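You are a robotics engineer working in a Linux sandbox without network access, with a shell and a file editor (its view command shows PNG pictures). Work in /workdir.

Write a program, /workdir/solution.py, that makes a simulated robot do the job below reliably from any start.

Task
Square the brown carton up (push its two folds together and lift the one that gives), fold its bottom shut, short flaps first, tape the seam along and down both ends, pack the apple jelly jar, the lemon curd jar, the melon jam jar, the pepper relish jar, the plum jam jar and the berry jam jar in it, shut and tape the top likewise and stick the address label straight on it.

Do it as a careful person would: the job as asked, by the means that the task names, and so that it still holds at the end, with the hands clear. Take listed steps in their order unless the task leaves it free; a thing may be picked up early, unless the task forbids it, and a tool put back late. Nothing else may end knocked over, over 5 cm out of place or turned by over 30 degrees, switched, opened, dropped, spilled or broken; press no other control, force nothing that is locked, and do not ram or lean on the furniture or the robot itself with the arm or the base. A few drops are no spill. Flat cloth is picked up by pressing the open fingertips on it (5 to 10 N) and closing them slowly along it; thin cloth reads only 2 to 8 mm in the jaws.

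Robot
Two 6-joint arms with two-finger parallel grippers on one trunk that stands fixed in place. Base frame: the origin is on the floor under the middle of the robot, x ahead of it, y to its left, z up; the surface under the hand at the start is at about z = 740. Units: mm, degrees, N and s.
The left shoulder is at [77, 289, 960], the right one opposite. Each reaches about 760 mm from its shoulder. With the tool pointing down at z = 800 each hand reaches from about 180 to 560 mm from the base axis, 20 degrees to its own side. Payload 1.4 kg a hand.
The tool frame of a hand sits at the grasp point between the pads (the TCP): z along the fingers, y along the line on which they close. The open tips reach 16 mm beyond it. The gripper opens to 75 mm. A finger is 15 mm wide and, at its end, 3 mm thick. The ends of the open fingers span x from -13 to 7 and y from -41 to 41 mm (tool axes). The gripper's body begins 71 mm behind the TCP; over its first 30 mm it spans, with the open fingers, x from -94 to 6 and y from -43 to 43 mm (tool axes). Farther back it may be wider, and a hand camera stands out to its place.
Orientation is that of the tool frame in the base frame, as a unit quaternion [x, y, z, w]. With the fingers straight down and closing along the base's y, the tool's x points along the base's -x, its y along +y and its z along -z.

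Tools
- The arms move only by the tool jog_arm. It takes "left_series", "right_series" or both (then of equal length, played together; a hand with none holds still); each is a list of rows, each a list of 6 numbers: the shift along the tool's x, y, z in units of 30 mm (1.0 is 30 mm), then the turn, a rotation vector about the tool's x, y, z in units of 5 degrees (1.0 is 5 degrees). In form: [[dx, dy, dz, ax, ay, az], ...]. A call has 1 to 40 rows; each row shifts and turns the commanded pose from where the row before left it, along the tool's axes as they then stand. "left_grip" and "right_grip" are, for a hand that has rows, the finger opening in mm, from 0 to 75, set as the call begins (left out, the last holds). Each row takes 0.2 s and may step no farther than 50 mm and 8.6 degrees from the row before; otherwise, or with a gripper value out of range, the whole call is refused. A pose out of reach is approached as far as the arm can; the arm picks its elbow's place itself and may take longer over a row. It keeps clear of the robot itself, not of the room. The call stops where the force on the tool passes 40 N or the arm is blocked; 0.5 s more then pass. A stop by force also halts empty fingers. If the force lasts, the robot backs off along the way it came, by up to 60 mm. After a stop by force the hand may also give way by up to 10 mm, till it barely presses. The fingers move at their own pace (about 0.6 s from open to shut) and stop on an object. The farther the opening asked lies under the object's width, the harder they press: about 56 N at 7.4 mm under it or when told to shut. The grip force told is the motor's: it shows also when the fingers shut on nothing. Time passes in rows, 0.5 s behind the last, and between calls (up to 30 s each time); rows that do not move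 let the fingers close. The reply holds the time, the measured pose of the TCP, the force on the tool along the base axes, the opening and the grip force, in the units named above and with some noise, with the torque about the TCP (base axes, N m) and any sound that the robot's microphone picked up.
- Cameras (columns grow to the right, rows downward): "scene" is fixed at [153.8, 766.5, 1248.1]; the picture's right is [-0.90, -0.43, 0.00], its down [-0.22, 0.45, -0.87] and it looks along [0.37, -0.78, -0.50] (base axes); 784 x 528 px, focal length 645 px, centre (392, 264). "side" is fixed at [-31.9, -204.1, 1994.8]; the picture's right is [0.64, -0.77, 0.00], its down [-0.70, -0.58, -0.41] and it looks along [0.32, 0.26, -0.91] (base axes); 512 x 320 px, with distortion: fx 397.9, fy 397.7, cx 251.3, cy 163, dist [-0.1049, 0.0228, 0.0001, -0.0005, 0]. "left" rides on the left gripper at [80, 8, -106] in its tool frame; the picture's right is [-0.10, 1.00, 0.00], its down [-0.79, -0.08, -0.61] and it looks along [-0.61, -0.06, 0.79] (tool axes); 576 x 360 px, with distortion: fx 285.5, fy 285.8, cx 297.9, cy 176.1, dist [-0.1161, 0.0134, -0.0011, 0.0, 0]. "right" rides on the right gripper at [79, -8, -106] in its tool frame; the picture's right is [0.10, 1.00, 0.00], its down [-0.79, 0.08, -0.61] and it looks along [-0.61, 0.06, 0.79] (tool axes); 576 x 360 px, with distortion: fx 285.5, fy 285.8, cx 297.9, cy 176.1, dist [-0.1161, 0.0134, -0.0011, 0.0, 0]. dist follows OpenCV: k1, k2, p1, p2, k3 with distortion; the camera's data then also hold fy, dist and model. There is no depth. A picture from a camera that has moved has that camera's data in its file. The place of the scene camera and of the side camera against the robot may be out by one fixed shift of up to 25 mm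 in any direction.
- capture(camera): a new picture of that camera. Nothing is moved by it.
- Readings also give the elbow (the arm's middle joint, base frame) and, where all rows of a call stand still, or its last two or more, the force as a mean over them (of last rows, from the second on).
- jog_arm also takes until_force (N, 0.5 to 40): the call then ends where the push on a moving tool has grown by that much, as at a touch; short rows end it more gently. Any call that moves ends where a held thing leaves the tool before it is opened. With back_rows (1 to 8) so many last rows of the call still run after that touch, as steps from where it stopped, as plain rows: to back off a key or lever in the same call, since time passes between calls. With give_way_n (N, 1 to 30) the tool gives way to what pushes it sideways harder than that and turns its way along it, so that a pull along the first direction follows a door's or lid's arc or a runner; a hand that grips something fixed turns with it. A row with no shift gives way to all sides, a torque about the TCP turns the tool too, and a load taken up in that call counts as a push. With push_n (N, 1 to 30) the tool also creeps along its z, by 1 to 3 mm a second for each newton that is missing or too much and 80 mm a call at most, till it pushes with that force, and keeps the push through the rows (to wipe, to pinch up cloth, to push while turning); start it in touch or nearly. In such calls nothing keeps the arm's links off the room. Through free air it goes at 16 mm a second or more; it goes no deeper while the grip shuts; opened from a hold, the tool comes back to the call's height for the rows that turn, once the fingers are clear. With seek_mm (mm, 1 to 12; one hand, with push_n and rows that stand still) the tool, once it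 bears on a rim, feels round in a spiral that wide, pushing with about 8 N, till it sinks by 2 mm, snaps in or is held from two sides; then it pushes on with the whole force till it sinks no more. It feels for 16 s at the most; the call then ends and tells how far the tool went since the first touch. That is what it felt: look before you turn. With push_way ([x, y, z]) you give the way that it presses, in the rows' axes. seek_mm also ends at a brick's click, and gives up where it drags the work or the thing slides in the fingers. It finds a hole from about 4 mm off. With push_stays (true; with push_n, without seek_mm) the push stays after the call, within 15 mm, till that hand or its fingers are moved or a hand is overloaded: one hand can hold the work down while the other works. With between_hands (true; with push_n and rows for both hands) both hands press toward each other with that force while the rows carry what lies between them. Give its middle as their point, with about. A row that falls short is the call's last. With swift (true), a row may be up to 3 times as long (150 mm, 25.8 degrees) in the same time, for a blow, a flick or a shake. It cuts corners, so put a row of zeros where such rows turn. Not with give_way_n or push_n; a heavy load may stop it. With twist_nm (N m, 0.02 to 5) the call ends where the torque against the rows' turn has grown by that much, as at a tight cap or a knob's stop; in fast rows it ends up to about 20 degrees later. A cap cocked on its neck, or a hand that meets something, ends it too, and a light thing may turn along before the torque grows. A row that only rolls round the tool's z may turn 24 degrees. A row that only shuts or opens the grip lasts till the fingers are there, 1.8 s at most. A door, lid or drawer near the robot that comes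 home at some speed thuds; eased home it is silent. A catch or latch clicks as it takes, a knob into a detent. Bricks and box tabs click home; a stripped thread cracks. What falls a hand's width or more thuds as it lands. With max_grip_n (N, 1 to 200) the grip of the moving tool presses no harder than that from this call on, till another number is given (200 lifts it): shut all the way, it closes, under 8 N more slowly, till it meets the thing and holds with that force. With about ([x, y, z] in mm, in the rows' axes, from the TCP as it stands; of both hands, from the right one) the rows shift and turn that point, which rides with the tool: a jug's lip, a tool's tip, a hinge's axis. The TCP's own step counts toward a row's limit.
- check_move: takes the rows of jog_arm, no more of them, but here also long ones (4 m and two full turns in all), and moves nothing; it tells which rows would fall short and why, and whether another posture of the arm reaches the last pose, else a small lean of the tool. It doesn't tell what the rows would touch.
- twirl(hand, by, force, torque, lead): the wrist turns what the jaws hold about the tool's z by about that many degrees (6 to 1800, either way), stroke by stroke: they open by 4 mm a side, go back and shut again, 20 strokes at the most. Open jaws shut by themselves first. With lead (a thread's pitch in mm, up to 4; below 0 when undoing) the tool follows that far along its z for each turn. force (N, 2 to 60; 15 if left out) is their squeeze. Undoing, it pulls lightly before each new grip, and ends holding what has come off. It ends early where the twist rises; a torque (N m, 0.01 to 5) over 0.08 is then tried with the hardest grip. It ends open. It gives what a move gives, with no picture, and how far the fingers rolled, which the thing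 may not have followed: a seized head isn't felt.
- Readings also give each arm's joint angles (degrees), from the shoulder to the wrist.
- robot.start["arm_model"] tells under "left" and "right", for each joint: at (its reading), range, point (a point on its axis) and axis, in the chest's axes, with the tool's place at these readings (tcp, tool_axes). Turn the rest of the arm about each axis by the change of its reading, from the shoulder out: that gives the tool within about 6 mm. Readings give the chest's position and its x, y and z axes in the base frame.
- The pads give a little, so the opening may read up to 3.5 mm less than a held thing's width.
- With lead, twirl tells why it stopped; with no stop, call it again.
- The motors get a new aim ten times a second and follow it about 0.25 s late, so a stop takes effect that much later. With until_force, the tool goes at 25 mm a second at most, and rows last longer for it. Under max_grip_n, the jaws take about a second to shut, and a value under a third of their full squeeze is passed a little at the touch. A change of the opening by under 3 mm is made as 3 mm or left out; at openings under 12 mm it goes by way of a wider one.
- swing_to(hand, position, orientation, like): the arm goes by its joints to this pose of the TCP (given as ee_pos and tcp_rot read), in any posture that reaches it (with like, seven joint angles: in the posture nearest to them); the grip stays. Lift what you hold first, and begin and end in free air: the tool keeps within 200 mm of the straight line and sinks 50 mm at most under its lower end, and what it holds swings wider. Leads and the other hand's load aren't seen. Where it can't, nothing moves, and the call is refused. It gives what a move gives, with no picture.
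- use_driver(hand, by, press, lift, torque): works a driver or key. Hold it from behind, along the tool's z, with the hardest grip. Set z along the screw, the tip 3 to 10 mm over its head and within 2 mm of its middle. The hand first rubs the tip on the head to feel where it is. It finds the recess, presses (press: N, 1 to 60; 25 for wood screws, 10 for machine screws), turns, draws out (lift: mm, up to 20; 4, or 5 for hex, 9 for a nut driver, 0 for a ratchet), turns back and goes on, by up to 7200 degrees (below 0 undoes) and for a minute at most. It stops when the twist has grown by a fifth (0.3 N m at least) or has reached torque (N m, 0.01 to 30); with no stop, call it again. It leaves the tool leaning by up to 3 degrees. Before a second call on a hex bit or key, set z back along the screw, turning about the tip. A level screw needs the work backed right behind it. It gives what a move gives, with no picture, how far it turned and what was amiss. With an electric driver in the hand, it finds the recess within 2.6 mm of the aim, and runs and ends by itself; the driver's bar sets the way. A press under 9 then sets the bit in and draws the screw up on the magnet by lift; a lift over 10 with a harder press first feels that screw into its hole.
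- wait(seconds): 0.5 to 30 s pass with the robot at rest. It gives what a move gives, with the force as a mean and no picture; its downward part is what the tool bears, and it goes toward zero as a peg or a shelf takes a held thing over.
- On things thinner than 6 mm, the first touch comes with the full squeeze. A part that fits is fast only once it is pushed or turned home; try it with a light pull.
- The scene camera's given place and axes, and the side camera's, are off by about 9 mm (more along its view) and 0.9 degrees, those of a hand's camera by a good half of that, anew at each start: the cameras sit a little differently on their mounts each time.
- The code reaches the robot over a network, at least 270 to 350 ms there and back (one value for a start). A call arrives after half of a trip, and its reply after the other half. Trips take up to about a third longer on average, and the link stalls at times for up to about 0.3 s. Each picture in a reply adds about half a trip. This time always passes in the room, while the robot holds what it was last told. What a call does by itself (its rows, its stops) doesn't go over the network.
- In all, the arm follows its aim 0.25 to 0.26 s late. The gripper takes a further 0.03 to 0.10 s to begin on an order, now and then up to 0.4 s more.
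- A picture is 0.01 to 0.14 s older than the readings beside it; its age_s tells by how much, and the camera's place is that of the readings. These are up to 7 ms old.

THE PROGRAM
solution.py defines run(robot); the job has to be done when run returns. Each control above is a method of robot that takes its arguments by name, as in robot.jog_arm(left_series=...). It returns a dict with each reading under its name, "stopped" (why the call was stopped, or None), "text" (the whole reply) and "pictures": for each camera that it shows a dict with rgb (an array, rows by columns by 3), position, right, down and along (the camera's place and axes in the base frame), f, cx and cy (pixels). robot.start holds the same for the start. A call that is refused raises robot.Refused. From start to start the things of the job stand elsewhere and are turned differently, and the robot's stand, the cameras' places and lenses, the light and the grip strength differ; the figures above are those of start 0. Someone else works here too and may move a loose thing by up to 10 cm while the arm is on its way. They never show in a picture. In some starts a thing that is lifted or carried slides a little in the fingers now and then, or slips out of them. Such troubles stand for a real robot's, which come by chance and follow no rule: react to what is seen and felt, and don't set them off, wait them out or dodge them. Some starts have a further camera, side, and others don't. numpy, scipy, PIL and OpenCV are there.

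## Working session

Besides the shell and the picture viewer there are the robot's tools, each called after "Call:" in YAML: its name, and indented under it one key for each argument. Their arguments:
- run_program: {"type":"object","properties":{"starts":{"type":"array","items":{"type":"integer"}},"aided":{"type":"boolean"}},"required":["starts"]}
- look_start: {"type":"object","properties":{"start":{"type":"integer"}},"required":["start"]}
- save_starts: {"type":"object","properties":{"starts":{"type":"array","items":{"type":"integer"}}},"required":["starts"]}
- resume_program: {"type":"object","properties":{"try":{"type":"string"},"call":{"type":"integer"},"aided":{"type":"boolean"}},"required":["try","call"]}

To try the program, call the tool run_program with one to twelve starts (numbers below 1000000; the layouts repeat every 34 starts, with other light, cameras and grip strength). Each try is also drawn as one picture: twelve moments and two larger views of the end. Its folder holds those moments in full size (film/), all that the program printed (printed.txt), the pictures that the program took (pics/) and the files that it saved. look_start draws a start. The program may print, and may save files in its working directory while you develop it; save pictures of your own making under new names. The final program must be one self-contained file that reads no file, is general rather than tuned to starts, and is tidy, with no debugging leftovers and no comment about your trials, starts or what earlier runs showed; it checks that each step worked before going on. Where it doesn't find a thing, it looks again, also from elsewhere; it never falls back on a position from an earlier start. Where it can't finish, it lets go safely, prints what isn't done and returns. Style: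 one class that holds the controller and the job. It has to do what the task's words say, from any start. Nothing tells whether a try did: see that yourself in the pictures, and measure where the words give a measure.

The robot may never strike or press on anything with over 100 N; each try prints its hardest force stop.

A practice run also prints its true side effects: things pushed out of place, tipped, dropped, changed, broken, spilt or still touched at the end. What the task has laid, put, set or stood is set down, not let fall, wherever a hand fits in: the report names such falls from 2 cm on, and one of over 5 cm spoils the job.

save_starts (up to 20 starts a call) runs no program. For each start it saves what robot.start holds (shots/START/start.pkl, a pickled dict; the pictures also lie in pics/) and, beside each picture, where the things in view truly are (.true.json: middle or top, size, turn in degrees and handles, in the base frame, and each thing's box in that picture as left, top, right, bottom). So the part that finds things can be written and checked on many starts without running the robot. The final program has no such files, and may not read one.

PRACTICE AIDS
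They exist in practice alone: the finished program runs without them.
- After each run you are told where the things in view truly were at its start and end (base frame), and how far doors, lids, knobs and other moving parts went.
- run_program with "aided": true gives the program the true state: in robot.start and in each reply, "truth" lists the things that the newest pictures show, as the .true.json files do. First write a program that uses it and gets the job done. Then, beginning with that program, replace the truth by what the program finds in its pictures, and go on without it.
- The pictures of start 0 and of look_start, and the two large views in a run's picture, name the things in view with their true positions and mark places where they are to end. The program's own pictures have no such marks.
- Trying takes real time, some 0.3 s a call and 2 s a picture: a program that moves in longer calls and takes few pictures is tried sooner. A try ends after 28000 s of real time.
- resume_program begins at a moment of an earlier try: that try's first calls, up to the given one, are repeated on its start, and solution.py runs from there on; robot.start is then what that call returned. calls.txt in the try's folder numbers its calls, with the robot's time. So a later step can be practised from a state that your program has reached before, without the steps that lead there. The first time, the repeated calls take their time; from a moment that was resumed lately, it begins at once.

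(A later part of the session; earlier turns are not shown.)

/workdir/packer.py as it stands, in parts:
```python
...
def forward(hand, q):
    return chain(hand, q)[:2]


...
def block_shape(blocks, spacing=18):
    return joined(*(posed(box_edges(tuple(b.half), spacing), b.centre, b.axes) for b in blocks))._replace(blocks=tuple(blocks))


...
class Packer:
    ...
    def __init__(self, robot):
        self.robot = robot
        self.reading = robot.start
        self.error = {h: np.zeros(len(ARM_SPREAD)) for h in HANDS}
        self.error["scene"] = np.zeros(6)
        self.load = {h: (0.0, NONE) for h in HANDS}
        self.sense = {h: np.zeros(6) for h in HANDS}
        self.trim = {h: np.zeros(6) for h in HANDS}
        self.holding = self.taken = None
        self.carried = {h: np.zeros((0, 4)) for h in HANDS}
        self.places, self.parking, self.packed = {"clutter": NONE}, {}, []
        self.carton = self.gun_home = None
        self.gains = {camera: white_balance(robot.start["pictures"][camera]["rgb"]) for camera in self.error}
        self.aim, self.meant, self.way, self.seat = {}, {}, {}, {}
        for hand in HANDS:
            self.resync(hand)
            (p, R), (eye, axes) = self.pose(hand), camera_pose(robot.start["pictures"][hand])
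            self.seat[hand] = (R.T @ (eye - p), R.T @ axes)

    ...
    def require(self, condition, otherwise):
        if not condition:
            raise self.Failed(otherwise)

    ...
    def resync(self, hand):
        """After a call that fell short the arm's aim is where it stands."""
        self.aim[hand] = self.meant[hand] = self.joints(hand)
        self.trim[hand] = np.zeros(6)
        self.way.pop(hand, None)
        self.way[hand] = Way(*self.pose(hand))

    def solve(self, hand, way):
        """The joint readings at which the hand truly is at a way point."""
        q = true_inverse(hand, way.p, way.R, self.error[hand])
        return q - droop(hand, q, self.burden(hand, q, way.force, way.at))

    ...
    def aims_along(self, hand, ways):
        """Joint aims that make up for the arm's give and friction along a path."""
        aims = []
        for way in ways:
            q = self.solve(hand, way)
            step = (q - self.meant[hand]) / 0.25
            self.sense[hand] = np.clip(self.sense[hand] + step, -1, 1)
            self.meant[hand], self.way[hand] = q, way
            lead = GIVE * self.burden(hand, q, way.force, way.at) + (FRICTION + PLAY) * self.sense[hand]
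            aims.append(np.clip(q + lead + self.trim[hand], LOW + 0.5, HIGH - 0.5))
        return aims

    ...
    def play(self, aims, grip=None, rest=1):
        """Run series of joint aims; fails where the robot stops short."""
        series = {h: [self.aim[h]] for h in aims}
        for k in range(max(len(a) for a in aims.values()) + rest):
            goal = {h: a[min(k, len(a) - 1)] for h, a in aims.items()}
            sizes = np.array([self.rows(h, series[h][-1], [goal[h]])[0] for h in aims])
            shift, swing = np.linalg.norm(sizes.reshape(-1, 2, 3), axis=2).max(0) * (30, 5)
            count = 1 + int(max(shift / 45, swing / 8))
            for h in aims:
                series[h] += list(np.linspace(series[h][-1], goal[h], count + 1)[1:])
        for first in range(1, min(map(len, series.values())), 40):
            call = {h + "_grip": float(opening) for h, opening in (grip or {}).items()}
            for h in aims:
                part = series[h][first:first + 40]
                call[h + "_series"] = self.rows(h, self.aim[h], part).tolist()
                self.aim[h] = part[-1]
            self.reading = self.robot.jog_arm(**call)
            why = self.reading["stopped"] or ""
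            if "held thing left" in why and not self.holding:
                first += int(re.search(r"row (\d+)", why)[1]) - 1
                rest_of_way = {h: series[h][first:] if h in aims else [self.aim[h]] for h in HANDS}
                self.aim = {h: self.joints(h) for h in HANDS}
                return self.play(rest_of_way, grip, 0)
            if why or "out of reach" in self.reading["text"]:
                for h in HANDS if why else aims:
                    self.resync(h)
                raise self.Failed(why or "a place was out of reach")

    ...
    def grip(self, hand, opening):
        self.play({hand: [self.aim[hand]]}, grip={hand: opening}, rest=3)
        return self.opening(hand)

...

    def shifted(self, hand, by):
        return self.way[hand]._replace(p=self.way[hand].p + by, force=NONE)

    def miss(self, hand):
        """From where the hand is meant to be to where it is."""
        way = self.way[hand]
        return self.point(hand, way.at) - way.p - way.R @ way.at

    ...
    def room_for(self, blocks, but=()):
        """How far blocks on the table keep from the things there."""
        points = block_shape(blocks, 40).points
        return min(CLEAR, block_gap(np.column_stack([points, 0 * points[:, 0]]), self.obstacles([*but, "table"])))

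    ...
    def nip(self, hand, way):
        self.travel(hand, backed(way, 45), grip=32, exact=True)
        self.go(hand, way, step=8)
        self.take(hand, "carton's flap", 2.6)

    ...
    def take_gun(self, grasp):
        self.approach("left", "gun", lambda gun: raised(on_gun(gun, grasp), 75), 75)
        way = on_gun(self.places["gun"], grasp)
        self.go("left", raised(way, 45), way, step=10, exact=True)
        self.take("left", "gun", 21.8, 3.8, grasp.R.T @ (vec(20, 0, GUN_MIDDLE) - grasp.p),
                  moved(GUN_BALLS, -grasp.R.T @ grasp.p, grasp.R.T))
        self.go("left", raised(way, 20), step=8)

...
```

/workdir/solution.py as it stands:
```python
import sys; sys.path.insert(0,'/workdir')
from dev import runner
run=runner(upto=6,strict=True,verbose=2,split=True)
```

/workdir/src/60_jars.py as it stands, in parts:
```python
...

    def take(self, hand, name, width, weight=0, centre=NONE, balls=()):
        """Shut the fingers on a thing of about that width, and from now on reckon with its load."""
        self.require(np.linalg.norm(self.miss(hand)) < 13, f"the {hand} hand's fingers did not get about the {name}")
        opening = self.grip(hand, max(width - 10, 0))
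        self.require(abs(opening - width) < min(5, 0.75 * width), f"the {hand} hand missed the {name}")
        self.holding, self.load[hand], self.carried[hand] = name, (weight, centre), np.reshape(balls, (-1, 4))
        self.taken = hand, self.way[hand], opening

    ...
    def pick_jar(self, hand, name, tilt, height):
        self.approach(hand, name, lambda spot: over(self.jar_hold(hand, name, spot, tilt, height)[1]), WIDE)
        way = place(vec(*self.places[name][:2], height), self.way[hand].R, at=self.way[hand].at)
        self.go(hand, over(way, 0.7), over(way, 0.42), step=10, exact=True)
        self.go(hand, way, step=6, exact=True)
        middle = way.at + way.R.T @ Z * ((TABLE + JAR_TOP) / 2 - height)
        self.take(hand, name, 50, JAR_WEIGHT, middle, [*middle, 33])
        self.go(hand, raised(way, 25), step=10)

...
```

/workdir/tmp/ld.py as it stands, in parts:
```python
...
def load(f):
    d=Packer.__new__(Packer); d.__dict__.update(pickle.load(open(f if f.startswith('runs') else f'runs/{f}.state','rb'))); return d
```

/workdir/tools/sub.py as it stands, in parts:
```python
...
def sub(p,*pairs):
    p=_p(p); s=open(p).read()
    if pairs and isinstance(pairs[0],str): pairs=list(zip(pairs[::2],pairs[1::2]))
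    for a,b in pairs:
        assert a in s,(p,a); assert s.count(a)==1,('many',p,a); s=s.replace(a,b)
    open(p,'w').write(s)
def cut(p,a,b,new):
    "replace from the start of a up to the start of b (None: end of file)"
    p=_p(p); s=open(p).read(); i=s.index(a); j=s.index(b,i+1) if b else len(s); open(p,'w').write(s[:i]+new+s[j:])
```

View /workdir/tmp/m.png

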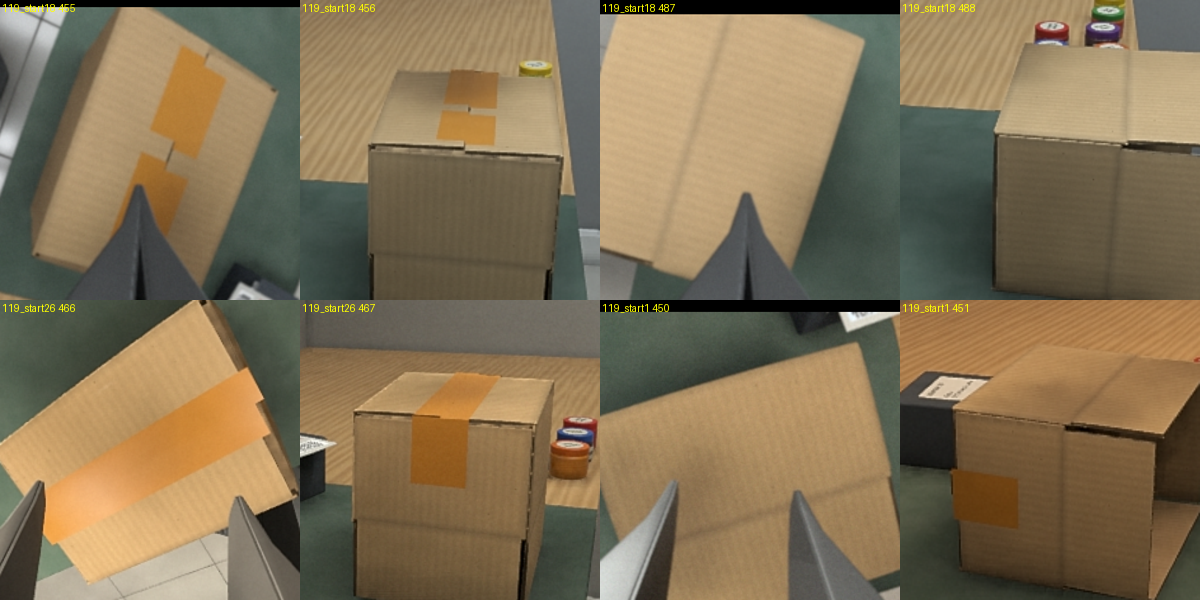

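```bash
cd /workdir; for s in 1 2 4 10 18 20 26; do echo "== $s"; awk '/ tape:19/{if(!on){print last; on=1}} /^ *T /{last=$0; if(on){print; on=0}}' runs/119_start$s/log.txt | cut -c1-75 | sed 's/  */ /g'; done; sed -n 1,28p src/20_model.py; sed -n 1,60p src/33_things.py
```

```text
== 1
 T track [396.4 -11.3 865.7] yaw 2.7 tilt 0 corner 87.4 bb=90.3 fb=90.3 l
 T end [396.3 -9.1 865.9] yaw 3.8 tilt 0 corner 87.4 bb=90.0 fb=90.2 lt=
 T track [402.6 -16.3 791.8] yaw -3.2 tilt 0 corner 87.4 bt=90.3 ft=90.3 
 T trouble [402.4 -16.4 791.9] yaw -3.2 tilt 0 corner 87.4 bb=90.0 bt=90.
== 2
 T track [392.2 -34.5 865.7] yaw 0.1 tilt 0 corner 87.4 bb=90.2 fb=90.3 l
 T end [389. -30.1 865.9] yaw 3.4 tilt 0 corner 87.4 bb=89.9 fb=90.2 ft=
 T track [416.5 23.1 791.7] yaw -2.9 tilt 0 corner 87.4 bt=90.3 ft=90.0 
 T end [416.3 23.4 791.8] yaw -2.8 tilt 0 corner 87.4 bt=90.1 ft=89.9 rt
== 4
 T track [408.2 -45.3 865.7] yaw 2.1 tilt 0 corner 87.4 bb=90.3 fb=90.3 l
 T end [407.5 -40.6 865.8] yaw 5.0 tilt 0 corner 87.4 bb=89.9 fb=90.2 ft=
 T track [439.2 -6.1 791.8] yaw -1.6 tilt 0 corner 87.4 bt=90.3 ft=90.3 
 T end [439.4 -5.9 791.8] yaw -1.7 tilt 0 corner 87.4 bt=90.2 ft=90.0 lt
== 10
 T track [384.5 -17.4 865.7] yaw 1.8 tilt 0 corner 87.4 bb=90.3 fb=90.3 l
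 T end [383.7 -14.5 866.2] yaw 3.5 tilt 0 corner 87.4 fb=90.2 lt=-1.1 rb=
 T track [406.7 31.4 791.7] yaw -2.0 tilt 0 corner 87.4 bt=90.3 ft=90.3 
 T end [406.6 31.9 791.9] yaw -2.0 tilt 0 corner 87.4 ft=90.1 lb=89.7 lt
== 18
 T track [457.1 -62. 865.8] yaw -1.1 tilt 0 corner 87.5 bb=90.3 fb=90.3 
 T end [455.7 -56.8 865.9] yaw 2.6 tilt 0 corner 87.4 bb=89.9 fb=90.2 ft=
 T track [460.4 -34.8 791.8] yaw -0.6 tilt 0 corner 87.4 bt=90.3 ft=90.3 
 T trouble [460.2 -35.1 791.9] yaw -0.6 tilt 0 corner 87.4 bb=90.0 bt=90.
== 20
 T track [386.8 -21. 865.7] yaw 3.8 tilt 0 corner 87.4 bb=90.3 fb=90.3 l
 T end [383.3 -16.5 865.9] yaw 6.4 tilt 0 corner 87.4 fb=90.2 lb=89.9 lt=
 T track [436.5 -9.9 791.7] yaw -2.1 tilt 0 corner 87.4 bt=90.3 ft=90.3 
 T end [436.9 -9.5 791.9] yaw -1.9 tilt 0 corner 87.4 ft=90.0 lb=89.7 lt
== 26
 T track [408.6 -40.6 865.7] yaw 3.4 tilt 0 corner 87.4 bb=90.3 fb=90.3 l
 T end [408.7 -36.2 865.7] yaw 6.0 tilt 0 corner 87.4 bb=89.9 fb=90.1 rb=
 T track [405.9 -14.8 791.7] yaw -3.2 tilt 0 corner 87.4 bt=90.3 ft=90.3 
 T trouble [405.8 -14.7 792.1] yaw -3.2 tilt 0 corner 87.4 bb=90.0 bt=90.
 T track [400.9 -17.5 791.9] yaw -5.7 tilt 0 corner 87.4 bb=90.0 bt=90.1 
 T trouble [401. -17.7 792. ] yaw -5.8 tilt 0 corner 87.4 bb=90.0 bt=90.


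def droop(hand, q, effort):
    """How far the links stand from their motors under their weight and the torques that they exert."""
    weight = weight_torques(hand, q)
    return SAG * weight - FLEX * effort + LASH * np.tanh((weight - effort) / 0.05)


# What a start leaves unknown about an arm: its joints' zeros, the place and the tilt of its foot,
# and the place and the turn of its camera.
OFFSET, FOOT, TILT, MOUNT = slice(0, 6), slice(6, 9), slice(9, 12), slice(12, 18)
ARM_SPREAD = np.r_[1.2, 1.5, 1.5, 2.5, 1.7, 2.2, [6.0] * 3, 0.4, 0.4, 0, [5.0] * 3, [0.5] * 3]
SCENE_SPREAD = vec(15, 15, 15, 0.8, 0.8, 0.8)
# The edges that outline the tip of an open finger in its hand's camera, in tool axes.
FINGER_EDGES = vec([[5, 37.5, 16.2], [-4, 37.5, 15.6]], [[-4, 37.5, 15.6], [-11, 37.5, 8.8]],
                   [[6.2, 40.5, 13.5], [6.2, 44.7, -8.5]])
FINGERS = np.array([FINGER_EDGES * (1, -1, 1), FINGER_EDGES])


def true_pose(hand, q, error):
    (p, R), tilt = forward(hand, q + error[OFFSET]), turn(error[TILT])
    return shoulder(hand) + error[FOOT] + tilt @ (p - shoulder(hand)), tilt @ R


def true_inverse(hand, p, R, error):
    tilt = turn(error[TILT])
    q = inverse(hand, shoulder(hand) + tilt.T @ (p - shoulder(hand) - error[FOOT]), tilt.T @ R)[0]
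    return q - error[OFFSET]


# ---------------------------------------------------------------- the things

# A shape is a set of points on a thing's edges with the edges' directions. If it has blocks, what
# counts of it in a picture is their silhouette; else it is a level outline that runs anticlockwise.
Shape = namedtuple("Shape", "points along blocks", defaults=((),))

LONG, SHORT, CARD, FLAP = 210.0, 150.0, 4.0, 75.0
LONG_HINGE, SHORT_HINGE = 51.5, 47.5  # from the middle of the walls, along the carton's axis
JAR_TOP, JAR_WEIGHT = TABLE + 43, 2.7
LABEL_SIZE, LABEL_HEIGHT = vec(114, 76), TABLE + 75

# The carton's axes run to the right along the front wall, across to the back wall, and along the
# walls' creases to the end that is worked on. `corner` is the angle between the front and the left
# wall; `upper` and `lower` tell how far the flaps of that end and of the other one are folded in.
Carton = namedtuple("Carton", "centre axes corner upper lower")
LEFT, RIGHT, FRONT, BACK = range(4)


def walls(carton):
    """For the left, right, front and back wall: its middle, its outward and its level direction."""
    e, n, _ = carton.axes.T
    side, out = e * cos(carton.corner) + n * sin(carton.corner), e * sin(carton.corner) - n * cos(carton.corner)
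    return [(carton.centre + to + outward * CARD / 2, outward, level) for to, outward, level in
            ((-e * LONG / 2, -out, side), (e * LONG / 2, out, side), (-side * SHORT / 2, -n, e), (side * SHORT / 2, n, e))]


def carton_blocks(carton):
    blocks, axis = [], carton.axes[:, 2]
    for k, (middle, out, level) in enumerate(walls(carton)):
        half, hinge = ((SHORT / 2, SHORT_HINGE), (LONG / 2, LONG_HINGE))[k // 2]
        blocks.append(Block(middle, np.column_stack([level, axis, out]), vec(half - 1, hinge, CARD / 2)))
        for end, fold in ((axis, carton.upper[k]), (-axis, carton.lower[k])):
            up, face = end * cos(fold) - out * sin(fold), out * cos(fold) + end * sin(fold)
            blocks.append(Block(middle + end * hinge + up * FLAP / 2, np.column_stack([level, up, face]),
                                vec(half - 3, FLAP / 2, CARD / 2)))
    return blocks


def resting(carton):
    """The carton raised or lowered till it rests on the table."""
    lowest = min(b.centre[2] - np.abs(b.axes[2]) @ b.half for b in carton_blocks(carton))
    return carton._replace(centre=carton.centre + Z * (TABLE - lowest))


def flat_carton(x, y, yaw):
    """The flat carton; at yaw 0 its bottom flaps point to the robot."""
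    return resting(Carton(vec(x, y, 0), rz(yaw) @ np.column_stack([-Y, Z, -X]), 2.0, np.zeros(4), np.zeros(4)))


def upright(x, y, yaw=0, upper=0, lower=0):
    """The squared carton with an end up; at yaw 0 its front wall faces the robot."""
    axes = rz(yaw) @ np.column_stack([-Y, X, Z])
    return resting(Carton(vec(x, y, 0), axes, 90.0, np.zeros(4) + upper, np.zeros(4) + lower))


def changed(carton, change):
    """The carton shifted in x and y, turned, sheared, and with its upper flaps folded further."""
    return resting(Carton(carton.centre + vec(*change[:2], 0), rz(change[2]) @ carton.axes,
```

```bash
cd /workdir; sed -n '/^def route/,$p' src/30_shapes.py; sed -n '/def look/,/def survey/p' src/50_seeing.py; sed -n 1,53p dev.py | grep -n "heard\|text\|class\|def " ; grep -n "swing_to" -B6 -A3 runs/12[01]*/solution.py 2>/dev/null | head -40; sed -n 1,22p src/10_geometry.py; cat tools/fake.py
```

```text
def route(start, goal, clearance, extra):
    """Joint waypoints of a short path between two postures that keeps CLEAR, or less near its
    ends where they have less. `extra` are postures worth passing through."""
    weights = vec(1, 1, 1, 0.5, 0.5, 0.3)
    ends = [(q, clearance(q) - 2) for q in (start, goal)]

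    def free(q, need):
        return clearance(q) >= min(need, *(c + np.linalg.norm((q - end) * weights) for end, c in ends))

    def passable(a, b, need):
        count = 2 + int(np.linalg.norm((b - a) * weights) / 2)
        return all(free(a + (b - a) * t, need) for t in rng.permutation(np.linspace(0, 1, count + 1)[1:-1]))

    rng = np.random.default_rng(0)
    for need, samples in ((CLEAR, 0), (CLEAR, 80), (CLEAR / 2, 160), (3, 240)):
        drawn = [start + (goal - start) * np.clip(rng.uniform(-0.3, 1.3), 0, 1)
                 + rng.normal(size=6) * rng.uniform(3, 25) for _ in range(samples)]
        nodes = np.array([start, goal] + [q for q in np.clip(extra + drawn, LOW + (4, 4, 22, 4, 4, 4), HIGH - 4) if free(q, need)])
        cost = np.linalg.norm((nodes[:, None] - nodes) * weights, axis=2) + 5
        known = set()
        for _ in range(400):
            before = dijkstra(cost, indices=1, return_predecessors=True)[1]
            if before[0] < 0:
                break
            path = [0]
            while path[-1] != 1:
                path.append(before[path[-1]])
            for a, b in zip(path, path[1:]):
                if (a, b) not in known and not passable(nodes[a], nodes[b], need):
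                    cost[a, b] = cost[b, a] = 0
                    break
                known.add((a, b))
            else:
                return nodes[path]
    return None
    def look(self, *cameras):
        return [self.view_of(c, self.robot.capture(camera=c)["pictures"][c]) for c in cameras]

    def viewpoints(self, hand, target, distances):
        """Free way points from which a hand's camera sees a target past the fingers, with their postures."""
        seat, seat_axes = self.seat[hand]
        sight, clearance = seat_axes @ unit(vec(0, -0.2, 1)), self.clearance(hand)
        for azimuth, tilt, roll, distance in product(range(-180, 180, 20), (0.01, 15, 30, 45), range(-180, 180, 30), distances):
            R = lean(azimuth, tilt, roll)
            way = Way(target - R @ (seat + sight * distance), R)
            if (R @ sight)[2] < -0.65:
                q, margin = self.reach(hand, way)
                if margin > 8 and clearance(q) > CLEAR:
                    yield way, q

    def park(self, *hands):
        for hand in hands:
            self.travel(hand, self.parking[hand])

    def choose_parking(self, scene):
        """Places for idle hands from which they hide little of the table from the scene camera."""
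        spots = vec(*product(range(300, 601, 50), range(-200, 301, 50), (760, 860)))
        for hand in HANDS:
            ways = [Way(shoulder(hand) + rz(azimuth * SIDE[hand]) @ vec(out, 0, up), lean(azimuth * SIDE[hand], tilt))
                    for azimuth in (10, 30, 50, 75) for out, up, tilt in ((260, 30, 0), (300, 110, 25), (320, 220, 55))]
            seen = [visible(scene._replace(arms=self.arm(hand, self.reach(hand, way)[0], self.balls(hand))), spots).mean()
                    for way in ways]
            self.parking[hand] = ways[np.argmax(seen + np.linspace(0.05, 0, len(ways)))]

    def tour(self, hand, target, count):
        """Pictures of a target from postures that differ as much as may be."""
        ways, postures = zip(*self.viewpoints(hand, target, (290, 360, 440)))
        postures = np.array(postures) * (1.5, 1.5, 1.5, 1, 1, 0.5)
        chosen = [np.linalg.norm(postures - postures.mean(0), axis=1).argmin()]
        while len(chosen) < count:
            chosen.append(np.linalg.norm(postures[:, None] - postures[chosen], axis=2).min(1).argmax())
        views, last = [], chosen[0]
        while chosen:
            last = chosen.pop(np.linalg.norm(postures[chosen] - postures[last], axis=1).argmin())
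            self.travel(hand, ways[last], grip=75)
            self.rest(hand)
            views += self.look(hand)
        self.park(hand)
        return views

    def inspect(self, hand, target, distance=330, rank=0):
        """A picture of a target, from above if that can be had; rank picks other viewpoints."""
        now = self.posture(hand)
        sight = self.seat[hand][1][:, 2]
        ways = sorted(self.viewpoints(hand, target, (distance, 1.25 * distance, 1.6 * distance)), key=lambda w:
                      np.linalg.norm(w[1] - now) / 2 + 150 * (w[0].R @ sight)[2] + np.linalg.norm(w[0].p - target) / 3)
        if not ways:
            return []
        self.travel(hand, ways[rank * 7 % len(ways)][0])
        self.rest(hand)
        return self.look(hand)

    # ------------------------------------------------------------ finding things

    def candidates(self, name, views, near, reach, step, turns=(0,), count=1):
        """The likeliest places (x, y, yaw) of a thing around a place, each with its score."""
        shape, tone, _ = KINDS[name]
        found = peaks(*search(views, tone, placed(shape, *near),
                              vec(*near[:2], TABLE + 40), reach, step, turns), count)
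        return [(near + change, score) for change, score in found]

    def refined(self, name, views, rough):
        """A thing's place fitted to its edges, and the share of them that was found."""
        shape, tone, _ = KINDS[name]
        points = placed(shape, *rough).points
        views = sorted(views, key=lambda v: -visible(v, points).mean() * unit(v.p - points[0])[2] / np.linalg.norm(v.p - points[0]))
        return fit(views[:6], tone, lambda v: placed(shape, *v), rough,
                   (10, 10, 0 if name in JAR_HUES else 5), (6, 4, 3), slack=1.5)

    def find(self, name, views, near, reach, turns=(0,), step=6, least=0.3):
        """Look for a thing in pictures and note its place; False if it is not there."""
        for rough, score in self.candidates(name, views, near, reach, step, turns):
            where, share = self.refined(name, views, rough)
            self.note(name, score, share)
            if score > least and share > least / 1.5:
                self.places[name] = slits_to_the_left(views, where) if name == "flat" else where
                return True
        return False

    def find_jars(self, views, near, reach):
        """Look for jars, told apart by their lids; gives the places of those seen."""
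        seen = {}
        for rough, score in self.candidates("apple jelly", views, vec(*near[:2], 0), reach, 4, count=9):
            where, share = self.refined("apple jelly", views, rough)
            lid = colours_at(views, np.vstack([circle(vec(*where[:2], JAR_TOP - down), radius).points
                                               for radius, down in ((20, 0), (24, 4))]))
            self.note('jar', score, share)
            if score > 0.2 and share > 0.3 and len(lid):
                votes = {name: hue_share(lid, hue) for name, hue in JAR_HUES.items()}
                name = max(votes, key=votes.get)
                self.note('vote', name, votes[name])
                if votes[name] > 0.45:
                    seen.setdefault(name, where)
        return seen

    # ------------------------------------------------------------ calibrating

    def flat_edges(self, view):
        """The flat carton's edges in a picture whose camera may be some degrees out."""
        tone, rough = lit_card_tone, self.places["flat"]
        start = [*self.candidates("flat", [view], rough, 70, 10, np.arange(-15, 16, 3)), (rough, 0)][0][0]

        def model(v):
            return posed(FLAT_OUTLINE._replace(points=FLAT_OUTLINE.points - Z * TABLE),
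                         vec(v[0], v[1], TABLE + v[3]), turn((v[4], v[5], 0)) @ rz(v[2]))
        values, share = fit([view], tone, model, np.r_[start, NONE], (25, 25, 4, 15, 3, 3), (16, 10, 6, 4, 3), 0)
        return [(view, {"flat": snap(view, tone, model(values), 3)})] if share > 0.5 else []

    def edges_in(self, views, names, reach):
        """For each view the edges near where these things are expected."""
        shapes = {name: placed(KINDS[name].shape, *self.places[name]) for name in names}
        return [(view, {name: snap(self.located(view, self.error), KINDS[name].tone, shapes[name], reach)
                        for name in names}) for view in views]

    def bundle(self, sightings, tips):
        """Fit the errors of arms and cameras, and the things' places, to the edges and fingertips seen."""
        names = list(sightings[0][1])
        start = {**self.error, **{name: self.places[name] for name in names}}
        ends = np.cumsum([len(part) for part in start.values()])[:-1]

        def misses(values):
            trial = dict(zip(start, np.split(values, ends)))
            points = {name: KINDS[name].shape.points @ rz(trial[name][2]).T + (*trial[name][:2], 0) for name in names}
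            out = []
            for view, edges in sightings:
                view = self.located(view, trial)
                out += [misfit(view, points[name], edges[name]) / 3 for name in names]
            for hand, (view, pixels) in tips.items():
                p, R = true_pose(hand, view.state, trial[hand])
                out += [(project(self.located(view, trial), p + FINGERS[:, 0, 1] @ R.T) - pixels).ravel() / 3] * 20
            return np.concatenate(out)
        values = np.concatenate(list(start.values()))
        mean = np.concatenate([part * (name in names) for name, part in start.items()])
        spread = np.concatenate([ARM_SPREAD, ARM_SPREAD, SCENE_SPREAD] + [(90, 90, 20 * (name not in JAR_HUES)) for name in names])
        for scale in (1.5, 0.5, 0.25):
            values = adjust(misses, values, mean, spread, scale, rounds=1)
        for name, part in zip(start, np.split(values, ends)):
            (self.places if name in names else self.error)[name] = part
        self.way = {hand: Way(*self.pose(hand)) for hand in HANDS}
        return np.mean(np.abs(misses(values)) < 0.5)

    def calibrate(self, views, rough):
        """Find the arms' errors and the flat carton from the hands' pictures of it; gives the fingertips' pixels."""
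        found = self.candidates("flat", views[::2], rough, 120, 20, np.arange(-90, 90, 7.5))
        self.require(found, "the flat carton is not to be seen")
        self.places["flat"] = found[0][0]
        tips = {}
        for hand in HANDS:
            own = [view for view in views if view.camera == hand]
            expected = project(own[0]._replace(p=self.seat[hand][0], R=self.seat[hand][1]), FINGERS)
            tips[hand] = own[0], np.array([edges[0, 1] + finger_shift(own, edges) for edges in expected])
        sightings = sum((self.flat_edges(view) for view in views), [])
        self.require(len(sightings) > len(views) / 2, "the flat carton's edges are not clear")
        self.bundle(sightings, tips)
        self.places["flat"] = slits_to_the_left([self.located(view, self.error) for view in views], self.places["flat"])
        self.require(self.bundle(self.edges_in(views, ["flat"], 6), tips) > 0.7, "the pictures of the carton disagree")
        return tips

    def align_scene(self, scene, names):
        """Shift the scene camera so that it sees things about where the hands found them."""
        scene = self.located(scene, self.error)
        results = [search([scene], KINDS[name].tone, placed(KINDS[name].shape, *self.places[name]),
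                          vec(*self.places[name][:2], TABLE), 72, 6) for name in names]
        total = sum(ndimage.maximum_filter(score, (1, 3, 3)) + score for score, _ in results)
        self.error["scene"][:2] -= results[0][1].reshape(-1, 3)[total.argmax(), :2]

    def tours(self):
        """Both hands' pictures of the flat carton, taken while it lay still."""
        for _ in range(3):
            before = self.look("scene")[0]
            found = self.candidates("flat", [before], vec(450, 130, 0), (220, 240), 20, np.arange(-90, 90, 7.5))
            self.require(found, "the flat carton is not to be seen")
            rough = found[0][0]
            views = [view for hand in HANDS for view in self.tour(hand, vec(rough[0], rough[1] + 30 * SIDE[hand] - 30, TABLE), 9)]
            after = self.look("scene")[0]
            spots = vec(*product(range(-240, 241, 4), range(-240, 241, 4), [TABLE + 10])) + (*rough[:2], 0)
            pixels = project(after, spots[visible(after, spots)])
            if np.mean(abs(tone_at(after, lit_card_tone, pixels) - tone_at(before, lit_card_tone, pixels)) > 0.6) < 0.012:
                return views, after, rough
        raise self.Failed("the carton does not lie still")

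    def survey(self):
8:def log(*a):
12:def parts(th,fl):
21:def tube(F):
30:def true_places(T):
37:class Counter:
38:    def __init__(s,robot): s.r=robot; s.n=0; s.T={}; s.F={}; s.moved=True; s.clock=0
39:    def __getattr__(s,k):
42:        def g(*a,**kw):
49:            ex=[l for l in r['text'].split('\n') if l and not l.startswith(('clock','left_','right_','chest','left joints','right joints','stops so far','stopped in'))] if k!='capture' else []
53:class Stop(Exception): pass
"""Erect a flat carton, tape its bottom, pack six jars in it, tape its top and label it."""
import re
from collections import namedtuple
from contextlib import suppress
from functools import lru_cache, partial
from itertools import product, takewhile

import cv2
import numpy as np
from scipy import ndimage
from scipy.optimize import least_squares
from scipy.sparse.csgraph import dijkstra
from scipy.spatial.transform import Rotation

# ---------------------------------------------------------------- the robot (mm, degrees, N)

HANDS = ("left", "right")
OTHER = {"left": "right", "right": "left"}
SIDE = {"left": 1, "right": -1}
LOW = np.array([-148.0, -88, 2, -88, 2, -118])
HIGH = np.array([173.0, 118, 175, 88, 178, 118])
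UPPER_ARM, WRIST_LINK = 264.0, 74.0
"""Offline check of the planners: perfect robot, places known."""
import sys,pickle,time,traceback; sys.path.insert(0,'/workdir')
from packer import *
np.set_printoptions(precision=0,suppress=True,linewidth=200)
LAY=pickle.load(open('/workdir/tmp/layouts.pkl','rb'))
class Rb:
    class Refused(Exception): pass
    def __init__(s,st): s.start=st
class Fake(Packer):
    def __init__(s,n,verbose=False):
        s.q={}; s.op={h:75. for h in HANDS}; s.n=n; s.verbose=verbose
        st=pickle.load(open(f'/workdir/shots/{n}/start.pkl','rb')); super().__init__(Rb(st))
        s.rowsum=0; s.calls=0; s.pics=0; s.worst={}
    def joints(s,h):
        return s.q[h] if h in s.q else super().joints(h)
    def pose(s,h): return s.way[h][:2] if h in s.way else super().pose(h)
    def opening(s,h): return s.op[h]
    def low(s,k,v):
        if v<s.worst.get(k,(1e9,))[0]: s.worst[k]=(v,[f.name+':'+str(f.lineno) for f in traceback.extract_stack()[::-1] if f.filename.endswith('packer.py') and f.name not in('move','go','play','aims_along','feel')][:2])
    def aims_along(s,h,ways):
        s.pend=getattr(s,'pend',{}); s.pend[h]=list(ways); return super().aims_along(h,ways)
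    def play(s,aims,grip=None,rest=1):
        s.calls+=1; s.rowsum+=max(map(len,aims.values()))+rest; pend=getattr(s,'pend',{}); s.pend={}
        for h,o in (grip or {}).items(): s.op[h]=o
        for h in aims: s.q[h]=s.meant[h]
        n=max([len(w) for w in pend.values()]+[0])
        for k in range(0,n,2):
            W={h:(pend[h][min(k,len(pend[h])-1)] if h in pend else s.way[h]) for h in HANDS}; A={}
            for h in HANDS:
                q,m=inverse(h,*W[h][:2]); A[h]=arm_balls(h,q,s.balls(h))
                if h in pend:
                    s.low('reach',m)
                    s.low('body',block_gap(A[h][:-3],stacked(ROBOT_BODY)))
                    for name,(x,y,yaw) in s.places.items():
                        if name in(s.holding,'flat','table edge',getattr(s,'target',None)): continue
                        s.low(name if name not in JAR_HUES else 'jar',block_gap(A[h][:-3],stacked(placed_blocks(KINDS[name].solid,vec(x,y,0),rz(yaw)))))
            s.low('arms',gap(A['left'],A['right']))
    def settle(s,*h): s.calls+=1; s.rowsum+=3
    def look(s,*c): s.pics+=len(c); return []
    def locate(s,name,views,reach): s.target=name; return True
    def fitted(s,views,guess,reach): return guess,1.
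    def take(s,hand,name,width,weight=0,centre=NONE,balls=()):
        s.op[hand]=width; s.holding,s.load[hand],s.carried[hand]=name,(weight,centre),np.reshape(balls,(-1,4)); s.taken=hand,s.way[hand],width
    def feel(s,ways,tries=2):
        s.move({h:[w] for h,w in ways.items()},step=5); return dict.fromkeys(ways,0.)
    def survey(s):
        s.choose_parking(s.view_of("scene",s.robot.start["pictures"]["scene"])); s.park(*HANDS)
        s.places={k:v.copy() for k,v in LAY[s.n].items()}
def check(n,verbose=False,upto=None):
    d=Fake(n,verbose); out=[]; t0=time.process_time()
    for text,step in d.steps()[:upto]:
        d.worst={}; t=time.process_time(); c=d.calls
        try: step()
        except d.Failed as e:
            out.append(f'   FAILED {text}: {e} '+str([f.name+':'+str(f.lineno) for f in traceback.extract_tb(e.__traceback__)][1:])); break
        finally:
            bad={k:(round(v),w) for k,(v,w) in d.worst.items() if v<{'reach':2,'arms':-3,'body':3}.get(k,3)}
            if bad or verbose: out.append(f'   {text}: cpu {time.process_time()-t:.0f} calls {d.calls-c} {bad} '+(f'carton {d.carton.centre}' if d.carton and verbose else ''))
    print(n,f'cpu {time.process_time()-t0:.0f} calls {d.calls} rows {d.rowsum} pics {d.pics}',*out,sep='\n',flush=True)
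    return d
if __name__=='__main__':
    a=[x for x in sys.argv[1:] if x!='-v']; upto=None
    if a and a[0].startswith('u'): upto=int(a.pop(0)[1:])
    for n in map(int,a): check(n,'-v' in sys.argv,upto)
```

```bash
cd /workdir; grep -l "held thing left" runs/*/log.txt | while read f; do n=$(grep -c "held thing left" $f); echo "== $f $n"; grep -A2 "held thing left" $f | grep -v "^--" | cut -c1-190 | head -4; done 2>/dev/null | tail -70; sed -n 37,52p dev.py
```

```text
== runs/022_start0/log.txt 3
   !! 31 stopped in row 6 (right hand): the held thing left the tool; the commanded pose is now the []
T free bbf=0 bw=93 lbf=0 ltf=1 lw=87 rbf=0 rtf=0 rw=87
  t=69.7 r at=[373.   22.3 884.1] err=[-2.  -1.8  1.3] F=[ 0.1 -1.9  2.5] op=39.3
   !! 49 stopped in row 7 (right hand): the held thing left the tool; the commanded pose is now the []
== runs/023_start0/log.txt 1
   !! 26 stopped in row 8 (right hand): the held thing left the tool; the commanded pose is now the []
T ABORT root=[372.0, 142.0, 742.0] yaw=-89.0 tilt=0 bbf=0 btf=-1 bw=74 fbf=1 rbf=0 rtf=0 rw=106
== runs/033_start0/log.txt 1
   !! 7 stopped in row 7 (right hand): the held thing left the tool; the commanded pose is now the []
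T ABORT root=[380.0, 230.0, 742.0] yaw=-90.0 tilt=0 btf=0 bw=178 lbf=0 lw=2 rtf=-0 rw=2
== runs/084_start3/log.txt 2
   !! 117 stopped in row 6 (right hand): the held thing left the tool; the commanded pose is now the measured one []
   117 TROUBLE move the jars aside stopped in row 6 (right hand): the held thing left the tool; the commanded pose is now the measured one
     at ['clear_table:1521', 'travel:1122', 'play:999']
== 1 move the jars aside
== runs/114_start3/log.txt 2
   !! 380 stopped in row 16 (left hand): the held thing left the tool; the commanded pose is now the measured one []
   380 TROUBLE tack the bottom stopped in row 16 (left hand): the held thing left the tool; the commanded pose is now the measured one
     at ['tack:1931', 'travel:1170', 'play:1045']
   T trouble [397.7 -51.5 865.8] yaw 1.0 tilt 0 corner 87 bb=82 bt=2 fb=87 lb=90 rb=90
== runs/114_start7/log.txt 2
   !! 253 stopped in row 5 (right hand): the held thing left the tool; the commanded pose is now the measured one []
   253 TROUBLE move the jars aside stopped in row 5 (right hand): the held thing left the tool; the commanded pose is now the measured one
     at ['clear_table:1593', 'travel:1170', 'play:1045']
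   T trouble [444.  144.  745.2] yaw -5.9 tilt 1 corner 2 fb=0 lb=0 rt=0
== runs/119_start10/log.txt 2
   !! 88 stopped in row 4 (right hand): the held thing left the tool; the commanded pose is now the measured one []
   88 TROUBLE move the jars aside stopped in row 4 (right hand): the held thing left the tool; the commanded pose is now the measured one
     at ['clear_table:1611', 'pick_jar:1570', 'go:1094', 'move:1072', 'play:1060']
   T trouble [404.9 108.7 746.6] yaw -31.0 tilt 0 corner 2.0 bt=0.0 fb=0.0 lb=0.0 rt=-0.0
== runs/119_start7/log.txt 1
   !! 223 stopped in row 3 (right hand): the held thing left the tool; the commanded pose is now the measured one []
       224 stand_up:1794 l [ 365.4  352.4 1063. ] miss [ 0.6 -1.4  6.2] op 3.9 r [323.4  55.1 864.8] miss [ 1.  -1.2 -1.9] op 15.6
       224 stand_up:1794 r [323.4  55.1 864.8] miss [ 1.  -1.2 -1.9] op 15.6
class Counter:
    def __init__(s,robot): s.r=robot; s.n=0; s.T={}; s.F={}; s.moved=True; s.clock=0
    def __getattr__(s,k):
        f=getattr(s.r,k)
        if k in('start','Refused'): return f
        def g(*a,**kw):
            s.n+=1; r=f(*a,**kw); s.clock=r.get('clock',s.clock)
            if k!='capture': s.moved=True
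            else:
                if s.moved: s.F={}
                s.moved=False
                for t in r.get('truth') or []: s.T[t['name']]=s.F[t['name']]=t
            ex=[l for l in r['text'].split('\n') if l and not l.startswith(('clock','left_','right_','chest','left joints','right joints','stops so far','stopped in'))] if k!='capture' else []
            if ex or r.get('stopped'): log('   !!',s.n,(r.get('stopped') or '')[:120],ex)
            return r
        return g
```

```bash
cd /workdir; cat tools/sub.py; grep -n "^CLEAR\|^WIDE\|^TIP\|^def wrap\|^def block_shape\|^def block_gap" -A1 src/*.py | head -30; python - <<'E'
import sys; sys.path.insert(0,'tools'); from sub import *
# ---- motion: sounds, clipping, anchor
sub('40','''        self.places, self.parking, self.packed = {"clutter": NONE}, {}, []
''','''        self.places, self.parking, self.packed, self.sounds = {"clutter": NONE}, {}, [], []
''')
sub('40','''    def solve(self, hand, way):''','''    def anchor(self, hand):
        """Give an arm a fresh aim where it stands, whatever it was last told."""
        self.resync(hand)
        aim = self.aims_along(hand, [self.way[hand]])[0]
        p, R = forward(hand, aim)
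        with suppress(self.robot.Refused):
            self.reading = self.robot.swing_to(hand=hand, position=p.tolist(), like=list(self.reading[hand + "_joint angles"]),
                                               orientation=Rotation.from_matrix(R).as_quat().tolist())
            self.aim[hand] = aim

    def solve(self, hand, way):''')
sub('40','''            aims.append(np.clip(q + lead + self.trim[hand], LOW + 0.5, HIGH - 0.5))''','''            aims.append(q + lead + self.trim[hand])''')
sub('40','''            goal = {h: a[min(k, len(a) - 1)] for h, a in aims.items()}''','''            goal = {h: np.clip(a[min(k, len(a) - 1)], LOW + 0.5, HIGH - 0.5) for h, a in aims.items()}''')
sub('40','''            why = self.reading["stopped"] or ""
''','''            self.sounds += re.findall(r"\\w+", " ".join(re.findall(r"heard: (.*)", self.reading["text"])))
            why = self.reading["stopped"] or ""
''')
sub('40','''    def shifted(self, hand, by):''','''    def heard(self, *kinds):
        """The sounds of these kinds since this was last asked."""
        sounds, self.sounds = self.sounds, []
        return [sound for sound in sounds if sound in kinds]

    def shifted(self, hand, by):''')
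sub('40','''        points = block_shape(blocks, 40).points''','''        points = block_shape(blocks, 25).points''')
# ---- take
cut('60','    def take(self','        self.holding, self.load[hand], self.carried[hand] = name','''    def take(self, hand, name, widths, weight=0, centre=NONE, balls=()):
        """Shut the fingers on a thing whose width lies between two, and from now on reckon with its load."""
        self.require(np.linalg.norm(self.miss(hand)) < 13, f"the {hand} hand's fingers did not get about the {name}")
        opening = self.grip(hand, max(widths[0] - 5, 0))
        self.require(widths[0] < opening < widths[1], f"the {hand} hand missed the {name}")
''')
sub('60','self.take(hand, name, 50, JAR','self.take(hand, name, (45, 55), JAR')
sub('70','''"carton's flap", 2.6)''','''"carton's flap", (0.7, 5))''')
sub('70','"gun", 21.8, 3.8','"gun", (17, 27), 3.8')
E
sed -n '/def take/,/def release/p' src/60_jars.py; ls runs/120* runs/121* | head -30; grep -rn "swing_to" runs/12*/ tmp/*.py 2>/dev/null | head
```

```text
import glob
def _p(p): return p if p.startswith('/') else ('/workdir/'+p if '.' in p else glob.glob(f'/workdir/src/{p}*')[0])
def sub(p,*pairs):
    p=_p(p); s=open(p).read()
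    if pairs and isinstance(pairs[0],str): pairs=list(zip(pairs[::2],pairs[1::2]))
    for a,b in pairs:
        assert a in s,(p,a); assert s.count(a)==1,('many',p,a); s=s.replace(a,b)
    open(p,'w').write(s)
def cut(p,a,b,new):
    "replace from the start of a up to the start of b (None: end of file)"
    p=_p(p); s=open(p).read(); i=s.index(a); j=s.index(b,i+1) if b else len(s); open(p,'w').write(s[:i]+new+s[j:])
src/10_geometry.py:35:WIDE = 75  # the widest opening
src/10_geometry.py:36:TIP = np.array([-3.0, 0, 16])
src/10_geometry.py-37-DOWN = np.diag([-1.0, 1, -1])
--
src/10_geometry.py:70:def wrap(angle, period=360):
src/10_geometry.py-71-    return (angle + period / 2) % period - period / 2
--
src/30_shapes.py:7:CLEAR = 25.0
src/30_shapes.py-8-ROBOT_BODY = [Block(vec(0, 0, 795), np.eye(3), vec(172, 430, 60)), Block(vec(-50, 0, 1200), np.eye(3), vec(70, 70, 400))]
--
src/30_shapes.py:47:def block_gap(balls, stack):
src/30_shapes.py-48-    """The least distance between balls and stacked blocks."""
--
src/33_things.py:71:def block_shape(blocks, spacing=18):
src/33_things.py-72-    return joined(*(posed(box_edges(tuple(b.half), spacing), b.centre, b.axes) for b in blocks))._replace(blocks=tuple(blocks))
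    def take(self, hand, name, widths, weight=0, centre=NONE, balls=()):
        """Shut the fingers on a thing whose width lies between two, and from now on reckon with its load."""
        self.require(np.linalg.norm(self.miss(hand)) < 13, f"the {hand} hand's fingers did not get about the {name}")
        opening = self.grip(hand, max(widths[0] - 5, 0))
        self.require(widths[0] < opening < widths[1], f"the {hand} hand missed the {name}")
        self.holding, self.load[hand], self.carried[hand] = name, (weight, centre), np.reshape(balls, (-1, 4))
        self.taken = hand, self.way[hand], opening

    def release(self, hand, opening):
runs/120_start4:
2_190.state
calls.txt
film
film.png
log.txt
pics
printed.txt
solution.py

runs/121_start17:
5_283.state
6.state
calls.txt
film
film.png
log.txt
pics
printed.txt
solution.py
track283.pkl
```

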